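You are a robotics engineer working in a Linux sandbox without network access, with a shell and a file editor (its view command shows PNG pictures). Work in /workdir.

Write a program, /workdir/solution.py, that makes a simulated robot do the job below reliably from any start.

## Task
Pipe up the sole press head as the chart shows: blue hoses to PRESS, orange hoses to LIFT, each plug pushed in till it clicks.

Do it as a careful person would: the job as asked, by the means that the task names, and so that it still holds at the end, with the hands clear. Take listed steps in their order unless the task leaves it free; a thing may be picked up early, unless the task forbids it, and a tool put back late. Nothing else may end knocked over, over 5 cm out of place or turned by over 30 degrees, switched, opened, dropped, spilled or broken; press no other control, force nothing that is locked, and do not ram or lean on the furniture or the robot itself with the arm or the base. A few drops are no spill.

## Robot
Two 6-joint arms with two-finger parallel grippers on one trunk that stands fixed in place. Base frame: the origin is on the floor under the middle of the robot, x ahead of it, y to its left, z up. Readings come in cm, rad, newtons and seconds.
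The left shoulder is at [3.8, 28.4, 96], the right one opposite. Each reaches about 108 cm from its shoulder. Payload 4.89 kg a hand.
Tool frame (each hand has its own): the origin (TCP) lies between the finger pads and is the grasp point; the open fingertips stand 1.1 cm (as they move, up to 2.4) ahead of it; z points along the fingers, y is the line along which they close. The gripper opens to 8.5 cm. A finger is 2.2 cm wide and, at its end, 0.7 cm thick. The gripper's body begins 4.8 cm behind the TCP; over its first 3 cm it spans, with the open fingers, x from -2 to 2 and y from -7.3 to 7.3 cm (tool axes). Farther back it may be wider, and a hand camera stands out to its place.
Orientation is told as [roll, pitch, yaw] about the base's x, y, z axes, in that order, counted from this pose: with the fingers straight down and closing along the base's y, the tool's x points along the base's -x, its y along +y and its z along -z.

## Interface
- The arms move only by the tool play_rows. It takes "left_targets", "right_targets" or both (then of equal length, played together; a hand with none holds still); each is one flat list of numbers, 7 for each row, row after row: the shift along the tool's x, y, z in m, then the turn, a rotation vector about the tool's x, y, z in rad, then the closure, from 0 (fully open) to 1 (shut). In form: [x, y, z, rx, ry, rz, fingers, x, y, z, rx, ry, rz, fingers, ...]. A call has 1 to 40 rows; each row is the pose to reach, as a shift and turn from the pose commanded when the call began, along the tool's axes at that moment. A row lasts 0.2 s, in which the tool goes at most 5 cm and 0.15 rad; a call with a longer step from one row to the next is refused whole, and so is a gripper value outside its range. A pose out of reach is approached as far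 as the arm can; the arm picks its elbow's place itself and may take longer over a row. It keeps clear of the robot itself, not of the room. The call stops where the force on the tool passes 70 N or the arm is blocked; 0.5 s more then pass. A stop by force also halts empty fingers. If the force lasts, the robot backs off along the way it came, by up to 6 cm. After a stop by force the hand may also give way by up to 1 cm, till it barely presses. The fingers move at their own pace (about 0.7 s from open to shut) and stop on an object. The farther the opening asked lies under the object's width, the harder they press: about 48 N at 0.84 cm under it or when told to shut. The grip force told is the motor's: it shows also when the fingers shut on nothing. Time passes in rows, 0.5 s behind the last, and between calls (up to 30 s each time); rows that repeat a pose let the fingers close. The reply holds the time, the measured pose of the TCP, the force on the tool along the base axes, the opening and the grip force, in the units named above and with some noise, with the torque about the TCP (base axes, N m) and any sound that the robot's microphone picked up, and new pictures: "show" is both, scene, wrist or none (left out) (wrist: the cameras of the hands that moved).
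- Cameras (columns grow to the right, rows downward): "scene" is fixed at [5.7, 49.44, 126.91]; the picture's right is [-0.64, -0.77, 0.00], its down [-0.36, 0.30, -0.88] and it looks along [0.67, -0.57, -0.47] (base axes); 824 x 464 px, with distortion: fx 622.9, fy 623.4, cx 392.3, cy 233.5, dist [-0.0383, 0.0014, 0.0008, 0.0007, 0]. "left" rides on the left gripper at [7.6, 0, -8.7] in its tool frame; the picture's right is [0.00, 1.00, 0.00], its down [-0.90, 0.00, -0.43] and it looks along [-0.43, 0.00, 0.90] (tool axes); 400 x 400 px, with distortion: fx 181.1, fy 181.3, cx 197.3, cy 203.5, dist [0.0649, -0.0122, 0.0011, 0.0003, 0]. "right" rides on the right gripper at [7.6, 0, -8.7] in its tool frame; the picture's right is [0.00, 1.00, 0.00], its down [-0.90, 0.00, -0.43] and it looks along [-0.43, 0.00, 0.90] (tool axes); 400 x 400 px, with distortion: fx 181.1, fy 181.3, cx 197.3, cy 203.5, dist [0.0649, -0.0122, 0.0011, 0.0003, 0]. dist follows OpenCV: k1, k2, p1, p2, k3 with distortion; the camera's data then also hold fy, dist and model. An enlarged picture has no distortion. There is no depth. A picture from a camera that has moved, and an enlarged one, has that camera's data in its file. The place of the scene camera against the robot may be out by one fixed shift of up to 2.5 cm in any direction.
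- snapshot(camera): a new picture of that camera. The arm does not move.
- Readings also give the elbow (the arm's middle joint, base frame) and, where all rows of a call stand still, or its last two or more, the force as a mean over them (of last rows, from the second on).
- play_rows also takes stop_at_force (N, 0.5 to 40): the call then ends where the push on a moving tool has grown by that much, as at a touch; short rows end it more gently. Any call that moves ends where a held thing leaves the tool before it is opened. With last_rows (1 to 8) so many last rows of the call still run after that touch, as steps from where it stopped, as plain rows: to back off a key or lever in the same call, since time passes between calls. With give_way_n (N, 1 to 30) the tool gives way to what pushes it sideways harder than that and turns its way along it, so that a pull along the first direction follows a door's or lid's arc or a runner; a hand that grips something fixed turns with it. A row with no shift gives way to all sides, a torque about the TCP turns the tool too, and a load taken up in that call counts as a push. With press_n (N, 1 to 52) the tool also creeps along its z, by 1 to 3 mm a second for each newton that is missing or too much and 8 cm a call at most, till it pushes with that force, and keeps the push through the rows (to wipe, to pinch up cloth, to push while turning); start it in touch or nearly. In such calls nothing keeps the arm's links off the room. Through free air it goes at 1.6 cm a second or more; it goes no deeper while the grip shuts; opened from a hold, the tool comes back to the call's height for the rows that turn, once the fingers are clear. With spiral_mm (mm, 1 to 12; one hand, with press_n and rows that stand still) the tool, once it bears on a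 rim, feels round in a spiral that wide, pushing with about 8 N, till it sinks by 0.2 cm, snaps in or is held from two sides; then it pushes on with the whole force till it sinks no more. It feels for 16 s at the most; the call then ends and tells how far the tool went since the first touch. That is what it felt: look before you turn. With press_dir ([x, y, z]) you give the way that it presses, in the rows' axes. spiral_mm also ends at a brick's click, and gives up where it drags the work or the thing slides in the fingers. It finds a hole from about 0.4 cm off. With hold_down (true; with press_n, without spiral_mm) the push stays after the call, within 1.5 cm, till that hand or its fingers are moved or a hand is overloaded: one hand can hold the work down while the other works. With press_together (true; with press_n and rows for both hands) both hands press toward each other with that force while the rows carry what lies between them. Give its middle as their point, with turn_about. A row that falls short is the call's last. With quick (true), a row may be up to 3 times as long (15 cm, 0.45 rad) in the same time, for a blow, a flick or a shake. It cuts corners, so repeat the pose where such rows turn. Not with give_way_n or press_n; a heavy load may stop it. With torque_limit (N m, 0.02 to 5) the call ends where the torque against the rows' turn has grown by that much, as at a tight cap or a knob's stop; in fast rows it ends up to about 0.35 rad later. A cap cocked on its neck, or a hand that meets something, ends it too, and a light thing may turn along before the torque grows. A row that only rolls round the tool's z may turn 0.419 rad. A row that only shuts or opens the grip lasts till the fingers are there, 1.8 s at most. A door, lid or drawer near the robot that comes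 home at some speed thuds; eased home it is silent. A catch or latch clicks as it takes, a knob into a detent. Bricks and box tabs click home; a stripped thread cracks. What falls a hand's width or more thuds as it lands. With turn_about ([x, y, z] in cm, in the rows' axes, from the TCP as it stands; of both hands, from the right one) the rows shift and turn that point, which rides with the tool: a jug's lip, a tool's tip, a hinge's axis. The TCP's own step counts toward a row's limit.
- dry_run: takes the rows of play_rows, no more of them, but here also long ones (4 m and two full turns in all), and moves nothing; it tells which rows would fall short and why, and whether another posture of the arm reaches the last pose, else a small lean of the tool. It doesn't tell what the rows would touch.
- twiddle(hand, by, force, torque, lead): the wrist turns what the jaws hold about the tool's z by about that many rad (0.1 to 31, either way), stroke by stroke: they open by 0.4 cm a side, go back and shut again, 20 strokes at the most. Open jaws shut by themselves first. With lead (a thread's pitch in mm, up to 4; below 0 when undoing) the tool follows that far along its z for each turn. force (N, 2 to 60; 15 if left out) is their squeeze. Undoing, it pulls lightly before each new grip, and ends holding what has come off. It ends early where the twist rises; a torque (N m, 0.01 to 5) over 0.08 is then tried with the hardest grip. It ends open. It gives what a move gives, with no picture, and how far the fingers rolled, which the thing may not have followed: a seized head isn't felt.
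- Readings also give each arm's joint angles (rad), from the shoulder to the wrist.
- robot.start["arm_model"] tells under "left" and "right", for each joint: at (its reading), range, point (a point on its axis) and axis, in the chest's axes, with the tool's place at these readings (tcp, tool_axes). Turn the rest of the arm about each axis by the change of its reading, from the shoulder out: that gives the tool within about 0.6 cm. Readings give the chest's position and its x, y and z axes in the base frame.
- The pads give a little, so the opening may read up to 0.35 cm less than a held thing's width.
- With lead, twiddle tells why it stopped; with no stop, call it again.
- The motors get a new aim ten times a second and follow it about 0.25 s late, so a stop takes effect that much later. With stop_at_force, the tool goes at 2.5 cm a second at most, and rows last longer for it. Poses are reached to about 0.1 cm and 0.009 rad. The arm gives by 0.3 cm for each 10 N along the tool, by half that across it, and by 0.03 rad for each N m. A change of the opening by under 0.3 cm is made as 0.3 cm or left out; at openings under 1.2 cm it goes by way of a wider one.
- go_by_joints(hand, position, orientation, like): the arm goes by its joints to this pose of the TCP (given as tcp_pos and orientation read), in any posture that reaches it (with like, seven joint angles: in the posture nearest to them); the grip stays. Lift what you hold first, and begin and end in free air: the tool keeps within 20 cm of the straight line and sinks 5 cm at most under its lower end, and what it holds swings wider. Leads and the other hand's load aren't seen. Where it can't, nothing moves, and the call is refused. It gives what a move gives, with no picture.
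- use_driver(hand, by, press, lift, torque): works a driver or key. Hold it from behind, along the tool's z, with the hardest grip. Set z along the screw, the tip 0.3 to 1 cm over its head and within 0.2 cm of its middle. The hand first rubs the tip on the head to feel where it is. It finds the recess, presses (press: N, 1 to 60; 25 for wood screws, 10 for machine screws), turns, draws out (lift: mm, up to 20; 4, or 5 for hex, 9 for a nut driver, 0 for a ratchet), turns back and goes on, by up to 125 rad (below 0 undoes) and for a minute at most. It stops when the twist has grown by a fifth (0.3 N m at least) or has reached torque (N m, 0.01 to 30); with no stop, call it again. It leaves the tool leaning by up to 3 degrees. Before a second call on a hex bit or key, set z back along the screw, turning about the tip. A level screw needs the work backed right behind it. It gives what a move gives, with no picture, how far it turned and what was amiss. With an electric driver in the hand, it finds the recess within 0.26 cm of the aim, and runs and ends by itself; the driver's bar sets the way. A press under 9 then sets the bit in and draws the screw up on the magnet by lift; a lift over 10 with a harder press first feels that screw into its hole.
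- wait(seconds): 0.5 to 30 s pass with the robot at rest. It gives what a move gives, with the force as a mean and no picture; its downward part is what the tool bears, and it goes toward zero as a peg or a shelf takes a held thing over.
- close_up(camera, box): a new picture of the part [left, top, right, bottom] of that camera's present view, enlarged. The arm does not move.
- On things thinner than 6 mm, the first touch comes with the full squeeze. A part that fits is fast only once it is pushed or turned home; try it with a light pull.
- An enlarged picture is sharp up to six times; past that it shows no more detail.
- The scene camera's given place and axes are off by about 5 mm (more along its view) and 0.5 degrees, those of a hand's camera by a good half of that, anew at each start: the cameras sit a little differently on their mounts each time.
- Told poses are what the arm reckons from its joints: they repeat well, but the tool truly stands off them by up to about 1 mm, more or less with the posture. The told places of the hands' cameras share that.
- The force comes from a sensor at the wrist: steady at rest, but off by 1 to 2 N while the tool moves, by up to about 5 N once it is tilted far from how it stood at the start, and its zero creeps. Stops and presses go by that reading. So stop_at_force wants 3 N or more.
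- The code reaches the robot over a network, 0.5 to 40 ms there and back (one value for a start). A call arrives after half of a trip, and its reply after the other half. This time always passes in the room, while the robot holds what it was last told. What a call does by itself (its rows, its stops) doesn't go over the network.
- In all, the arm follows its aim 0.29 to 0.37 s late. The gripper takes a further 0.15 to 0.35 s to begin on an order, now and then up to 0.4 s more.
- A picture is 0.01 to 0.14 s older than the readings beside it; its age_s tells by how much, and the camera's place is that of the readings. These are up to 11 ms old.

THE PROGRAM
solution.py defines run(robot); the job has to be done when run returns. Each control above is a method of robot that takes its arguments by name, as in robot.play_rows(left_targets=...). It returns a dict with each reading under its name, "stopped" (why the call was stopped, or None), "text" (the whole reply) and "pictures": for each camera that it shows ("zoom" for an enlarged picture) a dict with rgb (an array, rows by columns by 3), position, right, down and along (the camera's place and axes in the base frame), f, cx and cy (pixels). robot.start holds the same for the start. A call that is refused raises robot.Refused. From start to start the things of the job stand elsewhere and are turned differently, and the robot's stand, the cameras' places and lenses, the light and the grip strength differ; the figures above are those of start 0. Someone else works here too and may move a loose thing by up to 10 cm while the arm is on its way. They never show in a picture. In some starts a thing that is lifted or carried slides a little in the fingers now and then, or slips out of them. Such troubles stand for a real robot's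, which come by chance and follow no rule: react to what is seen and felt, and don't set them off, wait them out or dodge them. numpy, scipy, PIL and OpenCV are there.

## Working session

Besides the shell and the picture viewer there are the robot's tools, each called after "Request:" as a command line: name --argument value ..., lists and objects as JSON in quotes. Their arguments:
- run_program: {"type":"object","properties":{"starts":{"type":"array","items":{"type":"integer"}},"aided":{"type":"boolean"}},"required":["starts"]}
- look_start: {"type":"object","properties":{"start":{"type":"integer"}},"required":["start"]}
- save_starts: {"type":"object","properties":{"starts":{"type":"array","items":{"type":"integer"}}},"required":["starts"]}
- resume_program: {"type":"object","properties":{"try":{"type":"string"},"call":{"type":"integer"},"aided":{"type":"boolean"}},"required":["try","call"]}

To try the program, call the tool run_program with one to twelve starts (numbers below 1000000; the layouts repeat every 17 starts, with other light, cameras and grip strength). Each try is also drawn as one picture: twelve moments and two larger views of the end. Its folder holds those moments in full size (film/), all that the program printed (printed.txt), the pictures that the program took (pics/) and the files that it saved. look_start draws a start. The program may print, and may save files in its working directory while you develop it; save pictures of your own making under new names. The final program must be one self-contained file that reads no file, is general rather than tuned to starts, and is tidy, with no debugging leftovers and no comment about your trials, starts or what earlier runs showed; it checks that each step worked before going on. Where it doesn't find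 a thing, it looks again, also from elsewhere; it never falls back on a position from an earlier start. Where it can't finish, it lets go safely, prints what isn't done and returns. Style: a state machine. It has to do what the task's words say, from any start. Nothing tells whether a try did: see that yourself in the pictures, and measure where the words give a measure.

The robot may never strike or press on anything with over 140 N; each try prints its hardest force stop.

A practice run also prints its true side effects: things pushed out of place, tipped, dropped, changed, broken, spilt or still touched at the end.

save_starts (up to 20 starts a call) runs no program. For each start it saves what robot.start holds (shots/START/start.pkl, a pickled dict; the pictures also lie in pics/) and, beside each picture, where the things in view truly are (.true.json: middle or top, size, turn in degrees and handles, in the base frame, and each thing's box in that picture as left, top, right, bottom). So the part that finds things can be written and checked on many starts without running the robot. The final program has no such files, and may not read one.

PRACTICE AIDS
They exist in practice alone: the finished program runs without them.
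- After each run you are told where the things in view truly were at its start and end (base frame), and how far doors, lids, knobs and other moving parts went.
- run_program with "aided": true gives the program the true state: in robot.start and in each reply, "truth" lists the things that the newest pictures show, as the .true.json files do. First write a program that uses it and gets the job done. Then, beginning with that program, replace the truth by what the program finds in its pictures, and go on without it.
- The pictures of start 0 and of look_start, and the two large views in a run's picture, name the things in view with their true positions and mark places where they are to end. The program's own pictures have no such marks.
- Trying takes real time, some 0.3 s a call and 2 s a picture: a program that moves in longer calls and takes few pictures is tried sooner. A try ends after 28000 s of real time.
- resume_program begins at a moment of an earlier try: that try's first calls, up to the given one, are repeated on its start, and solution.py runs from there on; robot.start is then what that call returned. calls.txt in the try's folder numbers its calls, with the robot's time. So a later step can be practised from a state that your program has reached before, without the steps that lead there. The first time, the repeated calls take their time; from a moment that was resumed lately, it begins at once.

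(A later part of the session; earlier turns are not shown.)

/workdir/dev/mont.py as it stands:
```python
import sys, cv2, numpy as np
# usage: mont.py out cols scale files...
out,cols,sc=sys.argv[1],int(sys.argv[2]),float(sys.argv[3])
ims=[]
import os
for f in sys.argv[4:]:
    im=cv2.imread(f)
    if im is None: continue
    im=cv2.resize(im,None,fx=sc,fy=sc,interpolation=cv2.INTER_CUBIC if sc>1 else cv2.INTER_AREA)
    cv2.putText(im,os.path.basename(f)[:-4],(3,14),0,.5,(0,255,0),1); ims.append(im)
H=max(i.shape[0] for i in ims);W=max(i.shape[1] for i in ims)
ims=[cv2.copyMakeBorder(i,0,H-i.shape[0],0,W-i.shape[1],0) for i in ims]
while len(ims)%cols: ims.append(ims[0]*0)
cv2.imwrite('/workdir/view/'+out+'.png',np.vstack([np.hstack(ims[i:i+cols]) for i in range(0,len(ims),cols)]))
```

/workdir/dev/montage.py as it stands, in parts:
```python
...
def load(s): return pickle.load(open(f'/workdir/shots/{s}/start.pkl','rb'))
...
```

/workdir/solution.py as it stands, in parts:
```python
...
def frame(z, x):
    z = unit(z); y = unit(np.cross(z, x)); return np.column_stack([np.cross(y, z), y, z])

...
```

View /workdir/view/m.png

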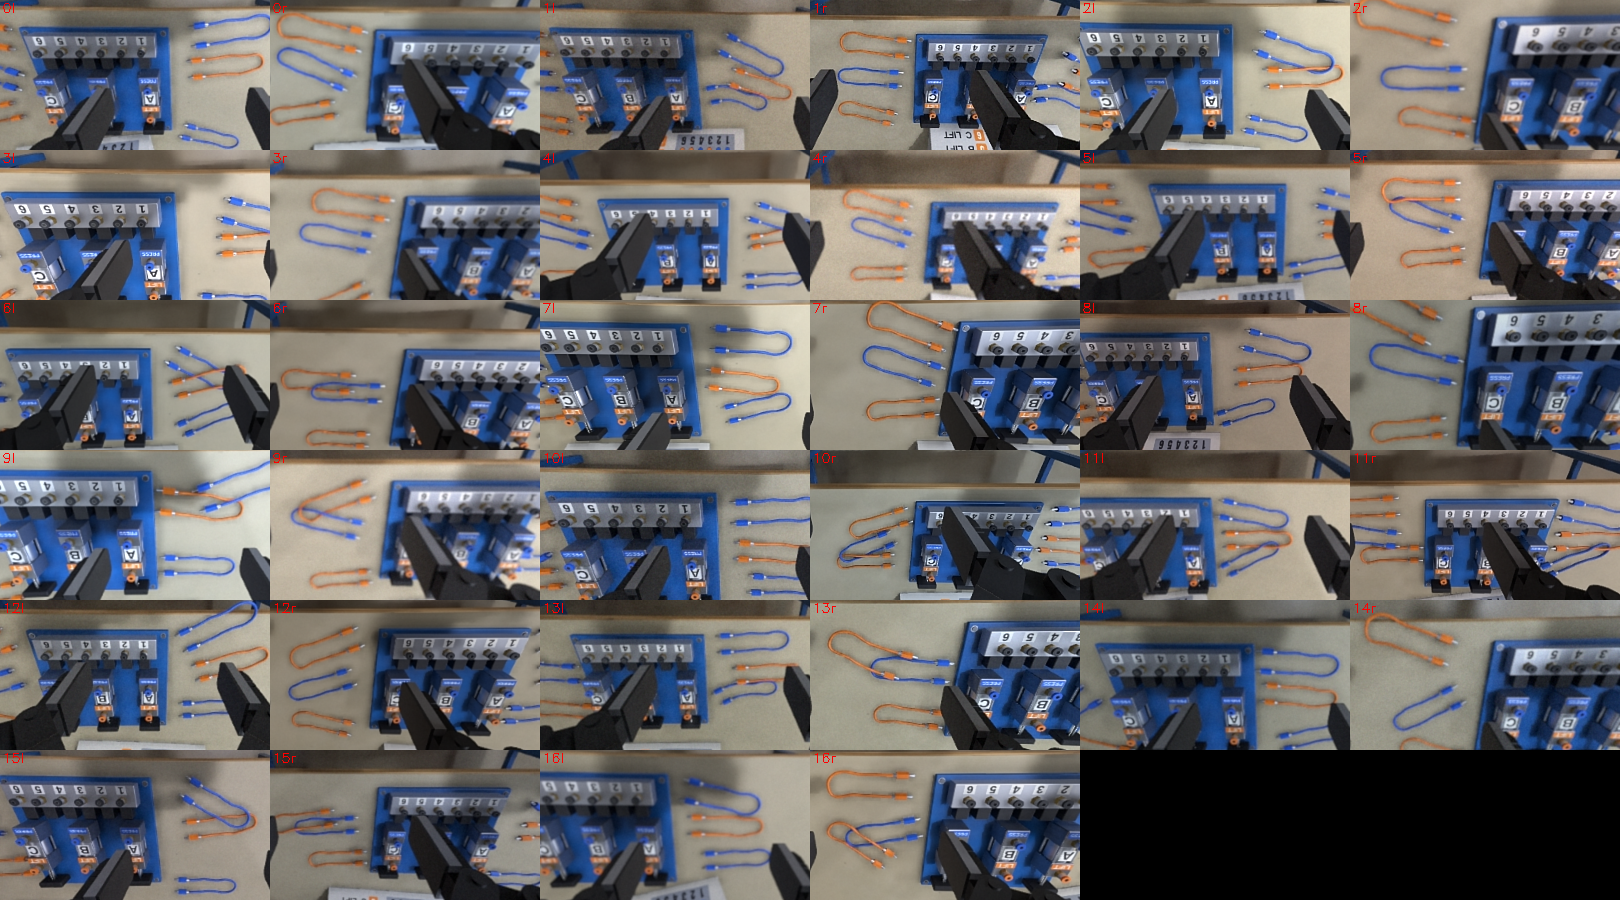

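```bash
mkdir -p /workdir/src; cd /workdir/src; cat > a_core.py <<'E'
"""Pipe up the sole press head: six hoses from the manifold to the cylinders, as the chart shows.

Each hose is lifted off the table and passed between the hands until each hand holds one plug
upright; then the plugs are pushed home one after the other.  Lengths are in cm, in the base frame.
"""
import itertools
import math

import cv2
import numpy as np
from scipy import ndimage
from scipy.optimize import least_squares
from scipy.spatial.transform import Rotation

UP = np.array([0.0, 0.0, 1.0])
AHEAD = np.array([1.0, 0.0, 0.0])
HANDS = ('left', 'right')
OTHER = {'left': 'right', 'right': 'left'}
SIDE = {'left': 1.0, 'right': -1.0}
TOOL_ZERO = np.diag([-1.0, 1.0, -1.0])


# ---------------------------------------------------------------- geometry

def unit(v):
    v = np.asarray(v, float)
    return v / np.linalg.norm(v)


def turn(vector):
    return Rotation.from_rotvec(vector).as_matrix()


def turn_vector(matrix):
    return Rotation.from_matrix(matrix).as_rotvec()


def angle(a, b):
    """Degrees between two directions."""
    return math.degrees(math.acos(np.clip(unit(a) @ unit(b), -1, 1)))


def level(degrees):
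    """The level direction that lies so many degrees left of straight ahead."""
    return np.array([math.cos(math.radians(degrees)), math.sin(math.radians(degrees)), 0.0])


def axes(z, x):
    """Axes (as columns) with z as given and x as near to the given x as can be."""
    z = unit(z)
    y = unit(np.cross(z, x))
    return np.column_stack([np.cross(y, z), y, z])


def leaning(heading, tilt):
    """Tool axes with the fingers tilted from straight down toward a heading, camera underneath."""
    s, c = math.sin(math.radians(tilt)), math.cos(math.radians(tilt))
    return axes(s * level(heading) - c * UP, -c * level(heading) - s * UP)


class Pose:
    """A place and its axes."""

    def __init__(self, p, R):
        self.p, self.R = np.array(p, float), np.array(R, float)

    def __matmul__(self, other):
        return Pose(self.world(other.p), self.R @ other.R)

    def inverse(self):
        return Pose(-self.R.T @ self.p, self.R.T)

    def world(self, points):
        return np.asarray(points, float) @ self.R.T + self.p

    def local(self, points):
        return (np.asarray(points, float) - self.p) @ self.R

    def shifted(self, by):
        return Pose(self.p + by, self.R)

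    def toward(self, goal, part):
        return Pose(self.p + part * (goal.p - self.p), self.R @ turn(part * turn_vector(self.R.T @ goal.R)))


def camera_pose(picture):
    R = np.column_stack([picture['right'], picture['down'], picture['along']])
    return Pose(picture['position'], Rotation.from_matrix(R).as_matrix())


class View:
    """An undistorted picture with its camera; `fix` corrects the camera's told place."""

    def __init__(self, picture, fix=None):
        self.rgb = np.asarray(picture['rgb'], np.float32)
        self.f = picture['f']
        self.centre = np.array([picture['cx'], picture['cy']])
        self.told = camera_pose(picture)
        self.pose = self.told if fix is None else self.told @ fix

    def project(self, points, pose=None):
        q = (pose or self.pose).local(points)
        return self.centre + self.f * q[..., :2] / np.maximum(q[..., 2:], 0.1)

    def ray(self, pixel):
        return self.pose.R @ unit([*((np.asarray(pixel) - self.centre) / self.f), 1])

    def at_height(self, pixel, z):
        ray = self.ray(pixel)
        return self.pose.p + ray * (z - self.pose.p[2]) / ray[2]

    def scale(self, point):
        """Pixels to the cm at a point."""
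        return self.f / self.pose.local(point)[2]

    def shows(self, points, margin=2):
        uv = self.project(points)
        size = np.array(self.rgb.shape[1::-1])
        return np.all((uv > margin) & (uv < size - 1 - margin), -1) & (self.pose.local(points)[..., 2] > 1)

    def sample(self, points, image=None):
        """The picture's values at a two-dimensional array of points."""
        uv = self.project(points).astype(np.float32)
        return cv2.remap(self.rgb if image is None else image, uv[..., 0], uv[..., 1], cv2.INTER_LINEAR)


def crossing(rays):
    """The point nearest to some (origin, direction) rays, and by how much the worst one misses it."""
    across = [np.eye(3) - np.outer(d, d) for _, d in rays]
    point = np.linalg.lstsq(sum(across), sum(m @ o for m, (o, _) in zip(across, rays)), rcond=None)[0]
    return point, max(np.linalg.norm(m @ (point - o)) for m, (o, _) in zip(across, rays))

E
cat > b_hand.py <<'E'

# ---------------------------------------------------------------- arms

class Arm:
    """Closed-form kinematics of one arm with its elbow up, from the robot's own arm model."""

    def __init__(self, model, chest):
        point = np.array(model['point']) + chest
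        axis = np.array(model['axis'])
        self.base = point[0]
        self.mirror = -np.sign(point[0][1])
        self.upper = np.linalg.norm(np.cross(point[3] - point[1], axis[1]))
        self.fore = np.linalg.norm(np.cross(point[4] - point[3], axis[1]))
        self.offset = abs((point[5] - point[0]) @ axis[1])
        self.link = abs((point[6] - point[5]) @ axis[5])
        self.hand = abs((np.array(model['tcp']) + chest - point[5]) @ axis[6])
        self.range = np.array(model['range'])

    def solve(self, pose):
        """(joint angles, reach to spare, places of elbow and wrist joints), or None out of reach."""
        z = pose.R[:, 2]
        wrist3 = pose.p - self.hand * z
        d = wrist3 - self.base
        bearing = math.atan2(d[1], d[0]) - self.mirror * math.asin(self.offset / max(math.hypot(*d[:2]), self.offset))
        out = np.array([math.cos(bearing), math.sin(bearing), 0])
        aside = np.array([-out[1], out[0], 0])
        link = unit(np.cross(z, aside))
        wrist2 = wrist3 - self.link * link
        a, b = (wrist2 - self.base) @ out, wrist2[2] - self.base[2]
        spare = self.upper + self.fore - math.hypot(a, b)
        if spare <= 0:
            return None
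        elbow = math.acos(max(-1, (a * a + b * b - self.upper ** 2 - self.fore ** 2) / (2 * self.upper * self.fore)))
        lift = math.atan2(a, b) - math.atan2(self.fore * math.sin(elbow), self.upper + self.fore * math.cos(elbow))
        q = [self.mirror * bearing, lift, 0, elbow,
             lift + elbow + math.pi / 2 - math.atan2(link @ out, link[2]),
             math.acos(self.mirror * z @ aside),
             self.mirror * math.atan2(pose.R[:, 1] @ link, -pose.R[:, 0] @ link)]
        joints = [self.base + self.upper * (math.sin(lift) * out + math.cos(lift) * UP),
                  wrist2 - self.mirror * self.offset * aside, wrist2, wrist3]
        return np.array(q), spare, np.array(joints)

    def reaches(self, pose, spare=1.0):
        """Whether the pose is in easy reach, clear of joint limits and of the straight wrist."""
        found = self.solve(pose)
        if found is None:
            return False
        q = found[0]
        inside = (q > self.range[:, 0] + 0.1) & (q < self.range[:, 1] - 0.1)
        return found[1] >= spare and inside[[0, 1, 3, 4, 6]].all() and math.sin(q[5]) > 0.35


class Hand:
    """What is known of one hand: where it was sent, its opening, its camera and what it holds."""

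    def __init__(self, name, start):
        self.name = name
        self.arm = Arm(start['arm_model'][name], np.array(start['chest position']))
        self.read(start)
        self.aim = self.pose
        self.opening = self.width
        self.lens = {k: v for k, v in start['pictures'][name].items() if k != 'rgb'}
        self.size = start['pictures'][name]['rgb'].shape[1::-1]
        self.mount = self.pose.inverse() @ camera_pose(self.lens)
        self.fix = Pose(np.zeros(3), np.eye(3))
        self.plug = None

    def read(self, reply):
        R = Rotation.from_euler('xyz', reply[self.name + '_orientation']).as_matrix() @ TOOL_ZERO
        self.pose = Pose(reply[self.name + '_tcp_pos'], R)
        self.width = reply[self.name + '_gripper_width']
        self.force = np.array(reply.get(self.name + '_mean force', reply[self.name + '_wrist_force']))

    def eye_at(self, eye, R):
        """The tool pose with these axes that puts the camera at a place."""
        return Pose(np.asarray(eye) - R @ self.mount.p, R)

E
cat > c_robot.py <<'E'

class Body:
    """The robot's controls, in terms of poses and views."""

    def __init__(self, robot):
        self.robot = robot
        self.hands = {name: Hand(name, robot.start) for name in HANDS}
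        self.reply = robot.start

    def take(self, reply):
        self.reply = reply
        for hand in self.hands.values():
            hand.read(reply)

    def play(self, rows, **options):
        """Play {hand: [poses]}; true if every hand got to its last pose."""
        targets = {}
        for hand, poses in rows.items():
            flat = []
            for pose in poses:
                step = hand.aim.inverse() @ pose
                flat += [*step.p / 100, *turn_vector(step.R), 1 - min(hand.opening, 8.5) / 8.5]
            targets[hand.name + '_targets'] = [float(v) for v in flat]
        self.take(self.robot.play_rows(**targets, **options))
        arrived = not self.reply['stopped']
        for hand, poses in rows.items():
            there = np.linalg.norm(hand.pose.p - poses[-1].p) < 0.4 and not self.reply['stopped']
            hand.aim = poses[-1] if there and 'press_n' not in options else hand.pose
            arrived = arrived and there
        if not arrived and 'press_n' not in options and 'stop_at_force' not in options: DBG.short(self, rows)
        return arrived

    def move(self, ways, step=3.5, **options):
        """Move hands together; ways is {hand: pose or list of poses}, in straight legs."""
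        ways = {hand: [hand.aim] + (way if isinstance(way, list) else [way]) for hand, way in ways.items()}
        rows = {hand: [] for hand in ways}
        for leg in range(1, max(map(len, ways.values()))):
            ends = {hand: (way[min(leg, len(way)) - 1], way[min(leg, len(way) - 1)]) for hand, way in ways.items()}
            count = max(max(math.ceil(np.linalg.norm(b.p - a.p) / step),
                            math.ceil(np.linalg.norm(turn_vector(a.R.T @ b.R)) / 0.13), 1) for a, b in ends.values())
            for hand, (a, b) in ends.items():
                rows[hand] += [a.toward(b, (i + 1) / count) for i in range(count)]
        total = len(next(iter(rows.values())))
        return all(self.play({hand: poses[i:i + 20] for hand, poses in rows.items()}, **options)
                   for i in range(0, total, 20))

    def fingers(self, hand, opening):
        hand.opening = opening
        self.play({hand: [hand.aim]})

    def wait(self, seconds):
        self.take(self.robot.wait(seconds=seconds))

    def look(self, hand, points, margin=1.0, tag='v'):
        """An enlarged view from a hand's camera that takes in these points and a margin around them."""
        lens = hand.lens
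        q = (hand.pose @ hand.mount @ hand.fix).local(np.atleast_2d(points))
        depth = np.maximum(q[:, 2:], 3)
        xy = np.clip(np.vstack([(q[:, :2] - margin) / depth, (q[:, :2] + margin) / depth]), -1.3, 1.3)
        r2 = np.sum(xy ** 2, 1, keepdims=True)
        k1, k2 = lens.get('dist', (0, 0))[:2]
        uv = xy * (1 + k1 * r2 + k2 * r2 ** 2) * lens['f'] + [lens['cx'], lens['cy']]
        size = np.array(hand.size)
        side = np.clip(np.ptp(uv, axis=0).max(), size.min() / 6, size.min() - 2)
        corner = np.clip((uv.min(0) + uv.max(0) - side) / 2, 0, size - side)
        box = [int(v) for v in (*corner, *(corner + side))]
        picture = self.robot.close_up(camera=hand.name, box=box)['pictures']['zoom']
        DBG.picture(self, hand, picture, tag)
        return View(picture, hand.fix)

E
cat > dbg.py <<'E'

import pickle as _pk, time as _time, os as _os
class _Dbg:
    n = 0
    t0 = _time.time()
    def picture(self, body, hand, picture, tag):
        self.n += 1
        _os.makedirs('d', exist_ok=True)
        name = f'd/{self.n:03d}_{tag}_{hand.name[0]}'
        with open(name + '.pkl', 'wb') as f:
            _pk.dump(dict(picture=picture, hand=hand.name, fix=(hand.fix.p, hand.fix.R), pose=(hand.pose.p, hand.pose.R), mount=(hand.mount.p, hand.mount.R), width=hand.width,
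                          other=(body.hands[OTHER[hand.name]].pose.p, body.hands[OTHER[hand.name]].pose.R), t=body.reply.get('t')), f)
        cv2.imwrite(name + '.jpg', picture['rgb'][..., ::-1])
    def scene(self, body, tag):
        self.n += 1
        _os.makedirs('d', exist_ok=True)
        r = body.robot.snapshot(camera='scene')
        cv2.imwrite(f'd/{self.n:03d}_{tag}_s.jpg', r['pictures']['scene']['rgb'][..., ::-1])
        return r.get('truth')
    def short(self, body, rows):
        self.log('  short:', body.reply['stopped'], [(h.name, h.pose.p, p[-1].p, h.force) for h, p in rows.items()])
    def log(self, *a):
        def f(x):
            if isinstance(x, np.ndarray): return '[' + ' '.join(f'{v:.2f}' for v in x.ravel()) + ']'
            if isinstance(x, (float, np.floating)): return f'{x:.2f}'
            if isinstance(x, (list, tuple)): return '(' + ' '.join(map(f, x)) + ')'
            return str(x)
        with open('log.txt', 'a') as o: o.write(f'{_time.time() - self.t0:4.0f} #{self.n} ' + ' '.join(map(f, a)) + '\n')
DBG = _Dbg()
E
cat > ../dev/e5.py <<'E'
def run(robot):
    b = Body(robot); L, Rr = b.hands['left'], b.hands['right']
    plate=np.array([[66,14,80],[66,-14,80],[88,14,82],[88,-14,82.]])
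    for h in (L,Rr):
        s=SIDE[h.name]; o=b.hands[OTHER[h.name]]
        park=Pose([55,-s*38,112],TOOL_ZERO)
        b.move({o:park})
        b.move({h:h.eye_at([80,s*2,108],leaning(0,-15))}); b.look(h,plate,2,'top')
        if h is L:
            b.look(h,[68,2,80],2,'sock'); b.look(h,[77,0,81.7],2,'sock')
        b.move({h:h.eye_at([56,s*2,101],leaning(0,30))}); b.look(h,plate,2,'front')
        b.look(h,[68,2,80],2,'sock');b.look(h,[85.7,0,81.7],2,'sock')
        b.move({h:h.eye_at([66,s*8-4,108],leaning(0,50))}); b.look(h,[[92,16,74],[92,-24,74],[104,16,102],[104,-24,102]],1,'chart')
        b.move({h:h.eye_at([74,s*24,104],leaning(-s*80,30))}); b.look(h,plate,2,'side')
        b.move({h:h.eye_at([78,s*33,110],leaning(0,0))}); b.look(h,[[58,s*15,74],[100,s*52,74]],1,'table'); b.look(h,[[76,s*15,74],[110,s*50,74]],1,'table')
        b.move({h:Pose([55,s*38,112],TOOL_ZERO)})
E
cat a_core.py dbg.py b_hand.py c_robot.py ../dev/e5.py > ../solution.py; python3 -c "
import sys; sys.path.insert(0,'..')
from solution import *
import pickle
d=pickle.load(open('../shots/0/start.pkl','rb'))
for n in HANDS:
    h=Hand(n,d); s=SIDE[n]; print(h.mount.p,h.mount.R)
    for e,R in [([80,s*2,108],leaning(0,-15)),([80,s*2,108],leaning(0,0)),([56,s*2,101],leaning(0,30)),([66,s*8-4,108],leaning(0,50)),([74,s*24,104],leaning(-s*80,30)),([78,s*33,110],leaning(0,0))]:
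        P=h.eye_at(e,R); r=h.arm.solve(P); print(P.p.round(1), (P@h.mount).R[:,2].round(2), r and (r[0].round(2),round(r[1],1)))
"
```

```text
[ 7.65  0.12 -8.56] [[-4.39285149e-04 -9.02110533e-01 -4.31504801e-01]
 [ 9.99999555e-01 -3.62450500e-05 -9.42255824e-04]
 [ 8.34378991e-04 -4.31505023e-01  9.02110148e-01]]
[85.2  1.9 97.8] [ 0.18 -0.   -0.98] None
[87.6  1.9 99.4] [ 0.43 -0.   -0.9 ] None
[66.9  1.9 97.4] [ 0.82 -0.   -0.57] (array([0.47, 0.47, 0.  , 1.64, 2.58, 1.8 , 0.42]), np.float64(25.9))
[ 77.5   3.9 108.4] [ 0.97 -0.   -0.25] (array([0.42, 0.53, 0.  , 1.47, 2.82, 1.89, 0.28]), np.float64(21.0))
[ 75.8  13.2 100.4] [ 0.14 -0.81 -0.57] (array([ 0.05,  0.53,  0.  ,  1.37,  2.03,  1.06, -1.31]), np.float64(18.4))
[ 85.6  32.9 101.4] [ 0.43 -0.   -0.9 ] (array([-0.05,  0.78,  0.  ,  0.81,  1.59,  1.57, -0.05]), np.float64(6.5))
[ 7.68282461  0.01       -8.59538283] [[-7.90691981e-04 -9.02451875e-01 -4.30789958e-01]
 [ 9.99999038e-01 -2.22706810e-04 -1.36890155e-03]
 [ 1.13942792e-03 -4.30790626e-01  9.02451183e-01]]
[85.2 -2.  97.7] [ 0.18 -0.   -0.98] None
[87.7 -2.  99.4] [ 0.43 -0.   -0.9 ] None
[67.  -2.  97.4] [ 0.82 -0.   -0.57] (array([0.47, 0.47, 0.  , 1.64, 2.59, 1.8 , 0.42]), np.float64(26.0))
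[ 77.5 -12.  108.4] [ 0.97 -0.   -0.25] (array([0.29, 0.44, 0.  , 1.61, 2.9 , 1.79, 0.19]), np.float64(25.1))
[ 75.9 -13.2 100.4] [ 0.14  0.81 -0.57] (array([ 0.05,  0.53,  0.  ,  1.37,  2.02,  1.06, -1.31]), np.float64(18.3))
[ 85.7 -33.  101.4] [ 0.43 -0.   -0.9 ] (array([-0.06,  0.78,  0.  ,  0.81,  1.59,  1.57, -0.06]), np.float64(6.5))
```

```bash
cd /workdir/src; sed -i 's/h.eye_at(\[80,s\*2,108\],leaning(0,-15))/h.eye_at([71,s*3,106],leaning(0,6))/' ../dev/e5.py; cat a_core.py dbg.py b_hand.py c_robot.py ../dev/e5.py > ../solution.py
```

```text
(no output)
```

Request:
run_program --starts '[0,2,9,14]'

```text
start 0: the program ran to its end; ended at 35 s after 32 calls; force stops 0; side effects: none; picture: runs/007_start0/film.png
truly, at the start (base frame, cm): blue air hose middle [64.7, 34.2, 74.4]; blue hose plug middle [63.7, 23.6, 74.7], turned -111.0 degrees; blue hose plug middle [68.6, 24.2, 74.7], turned -36.0 degrees; blue air hose middle [73.5, -32.6, 74.4]; blue hose plug middle [75.9, -22.3, 74.7], turned -147.0 degrees; blue hose plug middle [80.4, -24.5, 74.7], turned -70.0 degrees; orange air hose middle [74.2, 33.8, 74.4]; orange hose plug middle [72.7, 23.2, 74.7], turned -39.0 degrees; orange hose plug middle [77.7, 23.7, 74.7], turned -59.0 degrees; blue air hose middle [100.9, 31.3, 74.4]; blue hose plug middle [95.2, 22.3, 74.7], turned -138.0 degrees; blue hose plug middle [99.9, 20.7, 74.7], turned -63.0 degrees; orange air hose middle [64.3, -31.3, 74.4]; orange hose plug middle [64.2, -20.6, 74.7], turned -60.0 degrees; orange hose plug middle [69.1, -21.8, 74.7], turned -85.0 degrees; orange air hose middle [90.2, -37.3, 74.4]
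truly, at the end (base frame, cm): blue air hose middle [64.7, 34.2, 74.4]; blue hose plug middle [63.7, 23.6, 74.7], turned -111.0 degrees; blue hose plug middle [68.6, 24.2, 74.7], turned -36.0 degrees; blue air hose middle [73.5, -32.6, 74.4]; blue hose plug middle [75.9, -22.3, 74.7], turned -147.0 degrees; blue hose plug middle [80.4, -24.5, 74.7], turned -70.0 degrees; orange air hose middle [74.2, 33.8, 74.4]; orange hose plug middle [72.7, 23.2, 74.7], turned -39.0 degrees; orange hose plug middle [77.7, 23.7, 74.7], turned -59.0 degrees; blue air hose middle [100.9, 31.3, 74.4]; blue hose plug middle [95.2, 22.3, 74.7], turned -138.0 degrees; blue hose plug middle [99.9, 20.7, 74.7], turned -63.0 degrees; orange air hose middle [64.3, -31.3, 74.4]; orange hose plug middle [64.2, -20.6, 74.7], turned -60.0 degrees; orange hose plug middle [69.1, -21.8, 74.7], turned -85.0 degrees; orange air hose middle [90.2, -37.3, 74.4]

start 2: the program ran to its end; ended at 33 s after 32 calls; force stops 0; side effects: none; picture: runs/007_start2/film.png
truly, at the start (base frame, cm): blue air hose middle [72.0, 29.0, 74.6]; blue hose plug middle [66.0, 20.0, 74.7], turned 3.0 degrees; blue hose plug middle [70.8, 18.5, 74.7], turned -31.0 degrees; blue air hose middle [77.3, -38.5, 74.4]; blue hose plug middle [74.8, -28.2, 74.7], turned -121.0 degrees; blue hose plug middle [79.8, -28.2, 74.7], turned -44.0 degrees; orange air hose middle [77.1, 32.0, 74.6]; orange hose plug middle [75.1, 21.3, 74.7], turned -90.0 degrees; orange hose plug middle [80.1, 22.0, 74.7], turned -23.0 degrees; blue air hose middle [95.8, 26.8, 74.4]; blue hose plug middle [90.5, 17.5, 74.7], turned -135.0 degrees; blue hose plug middle [95.3, 16.1, 74.7], turned -60.0 degrees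; orange air hose middle [64.1, -42.1, 74.4]; orange hose plug middle [64.1, -31.4, 74.7], turned -60.0 degrees; orange hose plug middle [69.0, -32.6, 74.7], turned -86.0 degrees; orange air hose middle [89.1, -35.1, 74.4]
truly, at the end (base frame, cm): blue air hose middle [72.0, 29.0, 74.6]; blue hose plug middle [66.0, 20.0, 74.7], turned 3.0 degrees; blue hose plug middle [70.8, 18.5, 74.7], turned -31.0 degrees; blue air hose middle [77.3, -38.5, 74.4]; blue hose plug middle [74.8, -28.2, 74.7], turned -121.0 degrees; blue hose plug middle [79.8, -28.2, 74.7], turned -44.0 degrees; orange air hose middle [77.1, 32.0, 74.6]; orange hose plug middle [75.1, 21.3, 74.7], turned -90.0 degrees; orange hose plug middle [80.1, 22.0, 74.7], turned -23.0 degrees; blue air hose middle [95.8, 26.8, 74.4]; blue hose plug middle [90.5, 17.5, 74.7], turned -135.0 degrees; blue hose plug middle [95.3, 16.1, 74.7], turned -60.0 degrees; orange air hose middle [64.1, -42.1, 74.4]; orange hose plug middle [64.1, -31.4, 74.7], turned -60.0 degrees; orange hose plug middle [69.0, -32.6, 74.7], turned -86.0 degrees; orange air hose middle [89.1, -35.1, 74.4]

start 9: the program ran to its end; ended at 34 s after 32 calls; force stops 0; side effects: none; picture: runs/007_start9/film.png
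truly, at the start (base frame, cm): blue air hose middle [66.4, 32.9, 74.5]; blue hose plug middle [67.6, 22.1, 74.7], turned -170.0 degrees; blue hose plug middle [72.4, 24.2, 74.7], turned -70.0 degrees; blue air hose middle [75.6, -39.9, 74.6]; blue hose plug middle [75.9, -29.2, 74.7], turned -105.0 degrees; blue hose plug middle [80.7, -30.6, 74.7], turned 177.0 degrees; orange air hose middle [72.2, 24.7, 74.4]; orange hose plug middle [68.2, 14.7, 74.7], turned -96.0 degrees; orange hose plug middle [73.1, 14.0, 74.7], turned 75.0 degrees; blue air hose middle [89.0, 25.1, 74.4]; blue hose plug middle [86.0, 14.8, 74.7], turned -122.0 degrees; blue hose plug middle [91.0, 14.5, 74.7], turned -47.0 degrees; orange air hose middle [70.9, -38.1, 74.6]; orange hose plug middle [64.7, -29.8, 74.7], turned -153.0 degrees; orange hose plug middle [68.9, -27.4, 74.7], turned -150.0 degrees; orange air hose middle [97.9, -36.4, 74.4]
truly, at the end (base frame, cm): blue air hose middle [66.4, 32.9, 74.5]; blue hose plug middle [67.6, 22.1, 74.7], turned -170.0 degrees; blue hose plug middle [72.4, 24.2, 74.7], turned -70.0 degrees; blue air hose middle [75.6, -39.9, 74.6]; blue hose plug middle [75.9, -29.2, 74.7], turned -105.0 degrees; blue hose plug middle [80.7, -30.6, 74.7], turned 177.0 degrees; orange air hose middle [72.2, 24.7, 74.4]; orange hose plug middle [68.2, 14.7, 74.7], turned -96.0 degrees; orange hose plug middle [73.1, 14.0, 74.7], turned 75.0 degrees; blue air hose middle [89.0, 25.1, 74.4]; blue hose plug middle [86.0, 14.8, 74.7], turned -122.0 degrees; blue hose plug middle [91.0, 14.5, 74.7], turned -47.0 degrees; orange air hose middle [70.9, -38.1, 74.6]; orange hose plug middle [64.7, -29.8, 74.7], turned -153.0 degrees; orange hose plug middle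 [68.9, -27.4, 74.7], turned -150.0 degrees; orange air hose middle [97.9, -36.4, 74.4]

start 14: the program ran to its end; ended at 32 s after 32 calls; force stops 0; side effects: none; picture: runs/007_start14/film.png
truly, at the start (base frame, cm): blue air hose middle [74.2, 29.6, 74.4]; blue hose plug middle [70.7, 19.4, 74.7], turned -130.0 degrees; blue hose plug middle [75.7, 19.0, 74.7], turned 123.0 degrees; blue air hose middle [87.6, -33.0, 74.4]; blue hose plug middle [80.2, -25.4, 74.7], turned -90.0 degrees; blue hose plug middle [84.5, -22.8, 74.7], turned -13.0 degrees; orange air hose middle [83.3, 30.5, 74.4]; orange hose plug middle [79.6, 20.5, 74.7], turned -51.0 degrees; orange hose plug middle [84.5, 19.9, 74.7], turned -72.0 degrees; blue air hose middle [96.0, 35.0, 74.4]; blue hose plug middle [96.3, 24.3, 74.7], turned -103.0 degrees; blue hose plug middle [101.1, 25.6, 74.7], turned -28.0 degrees; orange air hose middle [67.9, -37.0, 74.4]; orange hose plug middle [68.9, -26.4, 74.7], turned -41.0 degrees; orange hose plug middle [73.6, -28.0, 74.7], turned -93.0 degrees; orange air hose middle [99.6, -30.9, 74.4]
truly, at the end (base frame, cm): blue air hose middle [74.2, 29.6, 74.4]; blue hose plug middle [70.7, 19.4, 74.7], turned -130.0 degrees; blue hose plug middle [75.7, 19.0, 74.7], turned 123.0 degrees; blue air hose middle [87.6, -33.0, 74.4]; blue hose plug middle [80.2, -25.4, 74.7], turned -90.0 degrees; blue hose plug middle [84.5, -22.8, 74.7], turned -13.0 degrees; orange air hose middle [83.3, 30.5, 74.4]; orange hose plug middle [79.6, 20.5, 74.7], turned -51.0 degrees; orange hose plug middle [84.5, 19.9, 74.7], turned -72.0 degrees; blue air hose middle [96.0, 35.0, 74.4]; blue hose plug middle [96.3, 24.3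, 74.7], turned -103.0 degrees; blue hose plug middle [101.1, 25.6, 74.7], turned -28.0 degrees; orange air hose middle [67.9, -37.0, 74.4]; orange hose plug middle [68.9, -26.4, 74.7], turned -41.0 degrees; orange hose plug middle [73.6, -28.0, 74.7], turned -93.0 degrees; orange air hose middle [99.6, -30.9, 74.4]
```

```bash
cd /workdir/runs; ls; cat 00[7-9]*/log.txt 010*/log.txt
```

```text
002_start0
003_start0
004_start0
005_start0
006_start0
007_start0
007_start14
007_start2
007_start9cat: '00[7-9]*/log.txt': No such file or directory
cat: '010*/log.txt': No such file or directory
```

```bash
cd /workdir/runs; python3 ../dev/mont.py m 5 0.84 007_start0/d/*_r.jpg 007_start9/d/00[1-6]*_l.jpg 007_start9/d/007*l.jpg
```

```text
(no output)
```

View /workdir/view/m.png

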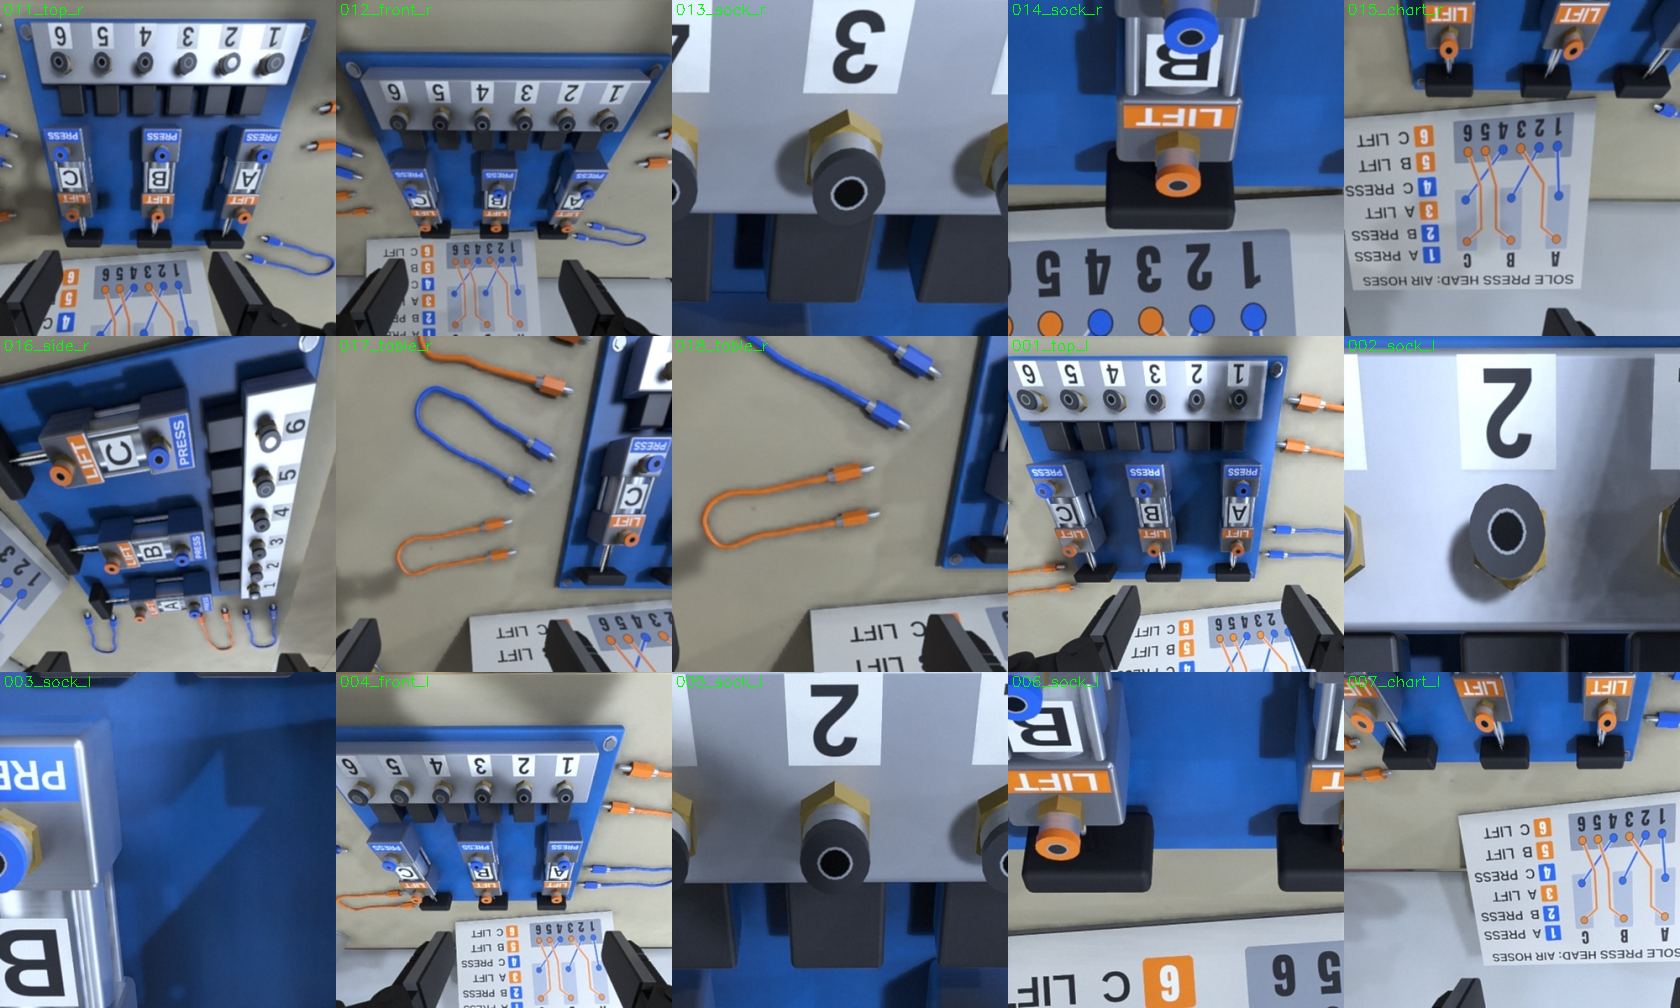

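```bash
cd /workdir/src; cat > d_rig.py <<'E'

# ---------------------------------------------------------------- seeing the press head

# Mouths of the sockets in the head's own frame: its origin is the middle of the row of manifold
# mouths, x runs toward the cylinders and y toward port 1.
SOCKETS = {port: (0.0, 15.4 - 4.4 * port, 0.0) for port in range(1, 7)}
SOCKETS.update({(letter, use): (x, y, 1.8) for letter, y in zip('ABC', (12.0, 0.0, -12.0))
                for use, x in (('PRESS', 9.0), ('LIFT', 17.6))})
MOUTHS = np.array(list(SOCKETS.values()))
MOUTH_OVER_BENCH = 5.9
COLOUR_OF = {'PRESS': 'blue', 'LIFT': 'orange'}


def flat_grid(middle, half, pitch):
    """Level grid of points around a middle; rows run along x and columns along y."""
    half = np.broadcast_to(half, 2)
    xs, ys = (np.arange(-round(h / pitch), round(h / pitch) + 1) * pitch for h in half)
    return np.stack([*np.meshgrid(xs, ys, indexing='ij'), np.zeros((len(xs), len(ys)))], -1) + middle


def roundness(image, radius, rings):
    """For each pixel, the share of the variation in a disc around it that depends on the radius alone."""
    n = int(radius)
    r = np.hypot(*np.mgrid[-n:n + 1, -n:n + 1])
    kernels = [np.clip(1 - abs(r * rings / radius - i), 0, 1) * np.clip(radius - r, 0, 1) for i in range(rings + 1)]
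    disc = sum(kernels)
    image = image - image.mean((0, 1))

    def mean(values, kernel):
        return cv2.filter2D(values, -1, (kernel / kernel.sum()).astype(np.float32))

    level_of_disc = mean(image, disc) ** 2
    between = sum(mean(image, k) ** 2 * (k.sum() / disc.sum()) for k in kernels) - level_of_disc
    total = mean(image ** 2, disc) - level_of_disc
    return between.sum(-1) / (total.sum(-1) + 60)


def find_mouth(view, guess, within=0.6):
    """The pixel at the centre of the socket mouth near a guessed place, or None."""
    pitch, radius = 0.03, 0.75
    grid = flat_grid(guess, within + radius + 2 * pitch, pitch)
    if not view.shows(flat_grid(guess, 1.0, 1.0)).all():
        return None
    edge = round(radius / pitch) + 1
    score = roundness(view.sample(grid), radius / pitch, 12)[edge:-edge, edge:-edge]
    i, j = np.unravel_index(score.argmax(), score.shape)
    if score[i, j] < 0.5 or not (0 < i < len(score) - 1 and 0 < j < len(score) - 1):
        return None
    offset = [(a - c) / (2 * (a - 2 * b + c)) for a, b, c in (score[i - 1:i + 2, j], score[i, j - 1:j + 2])]
    return view.project(grid[i + edge, j + edge] + pitch * np.array([*offset, 0]))


def find_head(view, heights):
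    """The pose of the press head, from the pattern of round mouths in a view from above, or None."""
    pitch = 0.1
    plane = np.mean(heights)
    grid = flat_grid(view.at_height((np.array(view.rgb.shape[1::-1]) - 1) / 2, plane), 32, pitch)
    score = roundness(view.sample(grid), 0.75 / pitch, 5) * view.shows(grid)
    peaks = np.argwhere((score == ndimage.maximum_filter(score, 15)) & (score > 0.3))
    peaks = sorted(map(tuple, peaks), key=lambda ij: -score[ij])[:40]
    if len(peaks) < 8:
        return None
    pixels = view.project(np.array([grid[ij] for ij in peaks]))
    best, best_count = None, 7.0
    for z in heights:
        spots = np.array([view.at_height(pixel, z + MOUTHS[-1, 2]) for pixel in pixels])
        for a, b in itertools.permutations(spots, 2):
            if abs(np.linalg.norm(a - b) - 12) > 0.4 or angle(a - b, [0, 1, 0]) > 45:
                continue
            R = axes(UP, np.cross(a - b, UP))
            for mouth in itertools.product('AB', COLOUR_OF):
                head = Pose(a - R @ SOCKETS[mouth], R)
                miss = np.linalg.norm(view.project(head.world(MOUTHS))[:, None] - pixels, axis=2).min(1)
                count = np.clip(1 - (miss / view.scale(a) / 0.9) ** 2, 0, 1).sum()
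                if count > best_count:
                    best, best_count = head, count
    return best


def adjust(head, sightings):
    """Fit the head's pose and each camera's mount to sightings (hand name, view, head points, pixels)."""
    def unpack(x):
        fixes = {name: Pose(x[k:k + 3], turn(x[k + 3:k + 6])) for name, k in zip(HANDS, (4, 10))}
        return Pose(head.p + x[:3], turn(x[3] * UP) @ head.R), fixes

    def misses(x):
        pose, fixes = unpack(x)
        seen = [(view.project(pose.world(points), view.told @ fixes[name]) - pixels).ravel() / view.f / 0.002
                for name, view, points, pixels in sightings]
        return np.concatenate(seen + [x[4:] / np.tile([0.3] * 3 + [0.006] * 3, 2)])

    fit = least_squares(misses, np.zeros(16), loss='soft_l1', x_scale='jac')
    return (*unpack(fit.x), 0.002 * np.median(abs(fit.fun[:-12])))

E
cat > ../dev/ld.py <<'E'
import glob, pickle, sys, time, os
sys.path.insert(0,'/workdir/dev')
src=''.join(open(f).read() for f in sorted(glob.glob('/workdir/src/[a-z]_*.py')))
class DBG:
    @staticmethod
    def log(*a): pass
exec(compile(src,'src','exec'))
np.set_printoptions(precision=2,suppress=True,linewidth=200)
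def LD(pat, fix=True):
    out=[]
    for f in sorted(glob.glob('/workdir/runs/'+pat+'.pkl')):
        d=pickle.load(open(f,'rb')); v=View(d['picture'],Pose(*d['fix']) if fix else None); v.d=d; v.name=os.path.basename(f)[:-4]; v.hand=d['hand']; out.append(v)
    return out
def show(ims,cols,name='m',sc=1):
    ims=[np.clip(i,0,255).astype(np.uint8) for i in ims]; ims=[np.dstack([i]*3) if i.ndim==2 else i for i in ims]
    H=max(i.shape[0] for i in ims);W=max(i.shape[1] for i in ims)
    ims=[cv2.copyMakeBorder(i,0,H-i.shape[0],0,W-i.shape[1],0) for i in ims]
    while len(ims)%cols: ims.append(ims[0]*0)
    m=np.vstack([np.hstack(ims[i:i+cols]) for i in range(0,len(ims),cols)])
    if sc!=1: m=cv2.resize(m,None,fx=sc,fy=sc,interpolation=cv2.INTER_AREA if sc<1 else cv2.INTER_CUBIC)
    cv2.imwrite(f'/workdir/view/{name}.png',m[...,::-1])
E
cat > ../dev/t1.py <<'E'
from ld import *
for s in (0,2,9,14):
    V=[v for v in LD(f'007_start{s}/d/*') if any(k in v.name for k in('top','front','side'))]
    t=time.time()
    for v in V:
        if 'top' in v.name:
            h=find_head(v,np.arange(74,87,1.0)); print(s,v.name,h and h.p, round(time.time()-t,2))
    for within in (1.0,0.5):
        S=[]
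        for v in V:
            px=[find_mouth(v,p,within) for p in h.world(MOUTHS)]
            ok=[i for i,p in enumerate(px) if p is not None]
            S.append((v.hand,v,MOUTHS[ok],np.array([px[i] for i in ok]))); v.ok=ok
        h,fx,e=adjust(h,S)
        for v in V: v.pose=v.told@fx[v.hand]
        print([len(x[2]) for x in S],h.p,np.degrees(turn_vector(h.R)[2]).round(2),round(e,5),[(f.p,np.degrees(turn_vector(f.R))) for f in fx.values()],round(time.time()-t,2))
    # free points
    def res(x):
        P=h.world(MOUTHS)+x[12:].reshape(-1,3); F={n:Pose(x[k:k+3],turn(x[k+3:k+6])) for n,k in zip(HANDS,(0,6))}
        return np.concatenate([(v.project(P[v.ok],v.told@F[n])-px).ravel()/v.f/0.002 for n,v,_,px in S]+[x[:12]/np.tile([.3]*3+[.006]*3,2)])
    r=least_squares(res,np.zeros(48),loss='soft_l1',x_scale='jac'); print((r.x[12:].reshape(-1,3)).T, np.median(abs(r.fun))*.002)
E
cd ../dev; python3 t1.py
```

```text
0 001_top_l [68.01 -0.12 80.  ] 0.47
0 011_top_r [68.52 -0.01 80.  ] 0.9
[12, 10, 11, 12, 12, 11] [68.52 -0.07 80.13] 0.07 0.00098 [(array([-0.16,  0.26,  0.15]), array([-0.6 ,  0.34,  0.38])), (array([ 0.15, -0.22,  0.3 ]), array([-0.3 , -0.14, -0.5 ]))] 3.63
[12, 12, 12, 12, 12, 11] [68.51 -0.07 80.12] 0.07 0.001 [(array([-0.16,  0.25,  0.15]), array([-0.61,  0.33,  0.38])), (array([ 0.15, -0.22,  0.3 ]), array([-0.3 , -0.14, -0.49]))] 5.67
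[[-0.04 -0.04 -0.04 -0.04 -0.04 -0.04  0.04  0.03  0.04  0.03  0.04  0.01]
 [ 0.12  0.07  0.02 -0.03 -0.07 -0.11  0.12  0.12 -0.01 -0.03 -0.14 -0.15]
 [ 0.15  0.15  0.14  0.12  0.12  0.11 -0.    0.   -0.02 -0.01 -0.05 -0.02]] 0.00040841944825931533
2 001_top_l [68.12 -4.63 80.  ] 0.41
2 011_top_r [68.56 -5.24 80.  ] 0.81
[11, 12, 11, 11, 11, 11] [68.44 -5.06 80.12] -0.11 0.00099 [(array([-0.42,  0.24, -0.18]), array([-0.28,  0.17, -0.07])), (array([ 0.26, -0.44, -0.06]), array([-0.56, -0.13, -0.09]))] 3.41
[12, 12, 12, 11, 11, 10] [68.44 -5.05 80.12] -0.12 0.00099 [(array([-0.38,  0.25, -0.18]), array([-0.26,  0.12, -0.06])), (array([ 0.28, -0.49, -0.06]), array([-0.66, -0.16, -0.06]))] 5.27
[[-0.04 -0.05 -0.05 -0.06 -0.06 -0.07  0.05  0.06  0.03  0.02  0.01  0.06]
 [ 0.1   0.05  0.01 -0.04 -0.08 -0.11  0.12  0.12 -0.03 -0.04 -0.14 -0.22]
 [ 0.1   0.12  0.13  0.12  0.13  0.12 -0.07 -0.08 -0.04 -0.03 -0.02 -0.05]] 0.0007107448237411361
9 001_top_l [68.57 -4.93 80.  ] 0.41
9 011_top_r [68.16 -5.03 80.  ] 0.83
[11, 11, 11, 11, 11, 11] [68.45 -4.93 80.05] -0.35 0.00115 [(array([-0.14, -0.09, -0.08]), array([-0.35, -0.23,  0.68])), (array([ 0.22, -0.1 ,  0.14]), array([-0.56, -0.46,  0.02]))] 3.32
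[12, 12, 11, 11, 11, 11] [68.45 -4.93 80.05] -0.36 0.00119 [(array([-0.16, -0.12, -0.07]), array([-0.39, -0.2 ,  0.71])), (array([ 0.22, -0.1 ,  0.15]), array([-0.55, -0.46,  0.03]))] 5.3
[[ 0.07  0.07  0.06  0.05  0.04  0.03  0.02 -0.13  0.01 -0.14 -0.01 -0.16]
 [ 0.01  0.04  0.06  0.08  0.11  0.14 -0.01 -0.03  0.05  0.03  0.11  0.1 ]
 [-0.05 -0.06 -0.07 -0.08 -0.08 -0.08 -0.25 -0.27 -0.28 -0.29 -0.29 -0.27]] 0.0004821167468514129
14 001_top_l [73.29 -0.02 80.  ] 0.44
14 011_top_r [73.25 -0.12 80.  ] 0.85
[12, 12, 10, 12, 12, 9] [73.39 -0.01 80.11] 0.04 0.00091 [(array([-0.07, -0.35, -0.31]), array([-1.01, -0.01,  0.1 ])), (array([ 0.21, -0.28,  0.07]), array([-0.99, -0.03, -0.18]))] 3.42
[12, 12, 10, 12, 12, 9] [73.39 -0.01 80.11] 0.04 0.00089 [(array([-0.07, -0.35, -0.31]), array([-1.  , -0.01,  0.1 ])), (array([ 0.21, -0.28,  0.06]), array([-0.98, -0.03, -0.18]))] 5.37
[[ 0.    0.    0.01  0.    0.    0.    0.06  0.02  0.06  0.01  0.04  0.03]
 [ 0.06  0.04  0.01 -0.01 -0.03 -0.04  0.09  0.08  0.    0.   -0.06 -0.1 ]
 [-0.01 -0.   -0.   -0.01  0.    0.   -0.23 -0.26 -0.23 -0.26 -0.21 -0.28]] 0.00030369129955295094
```

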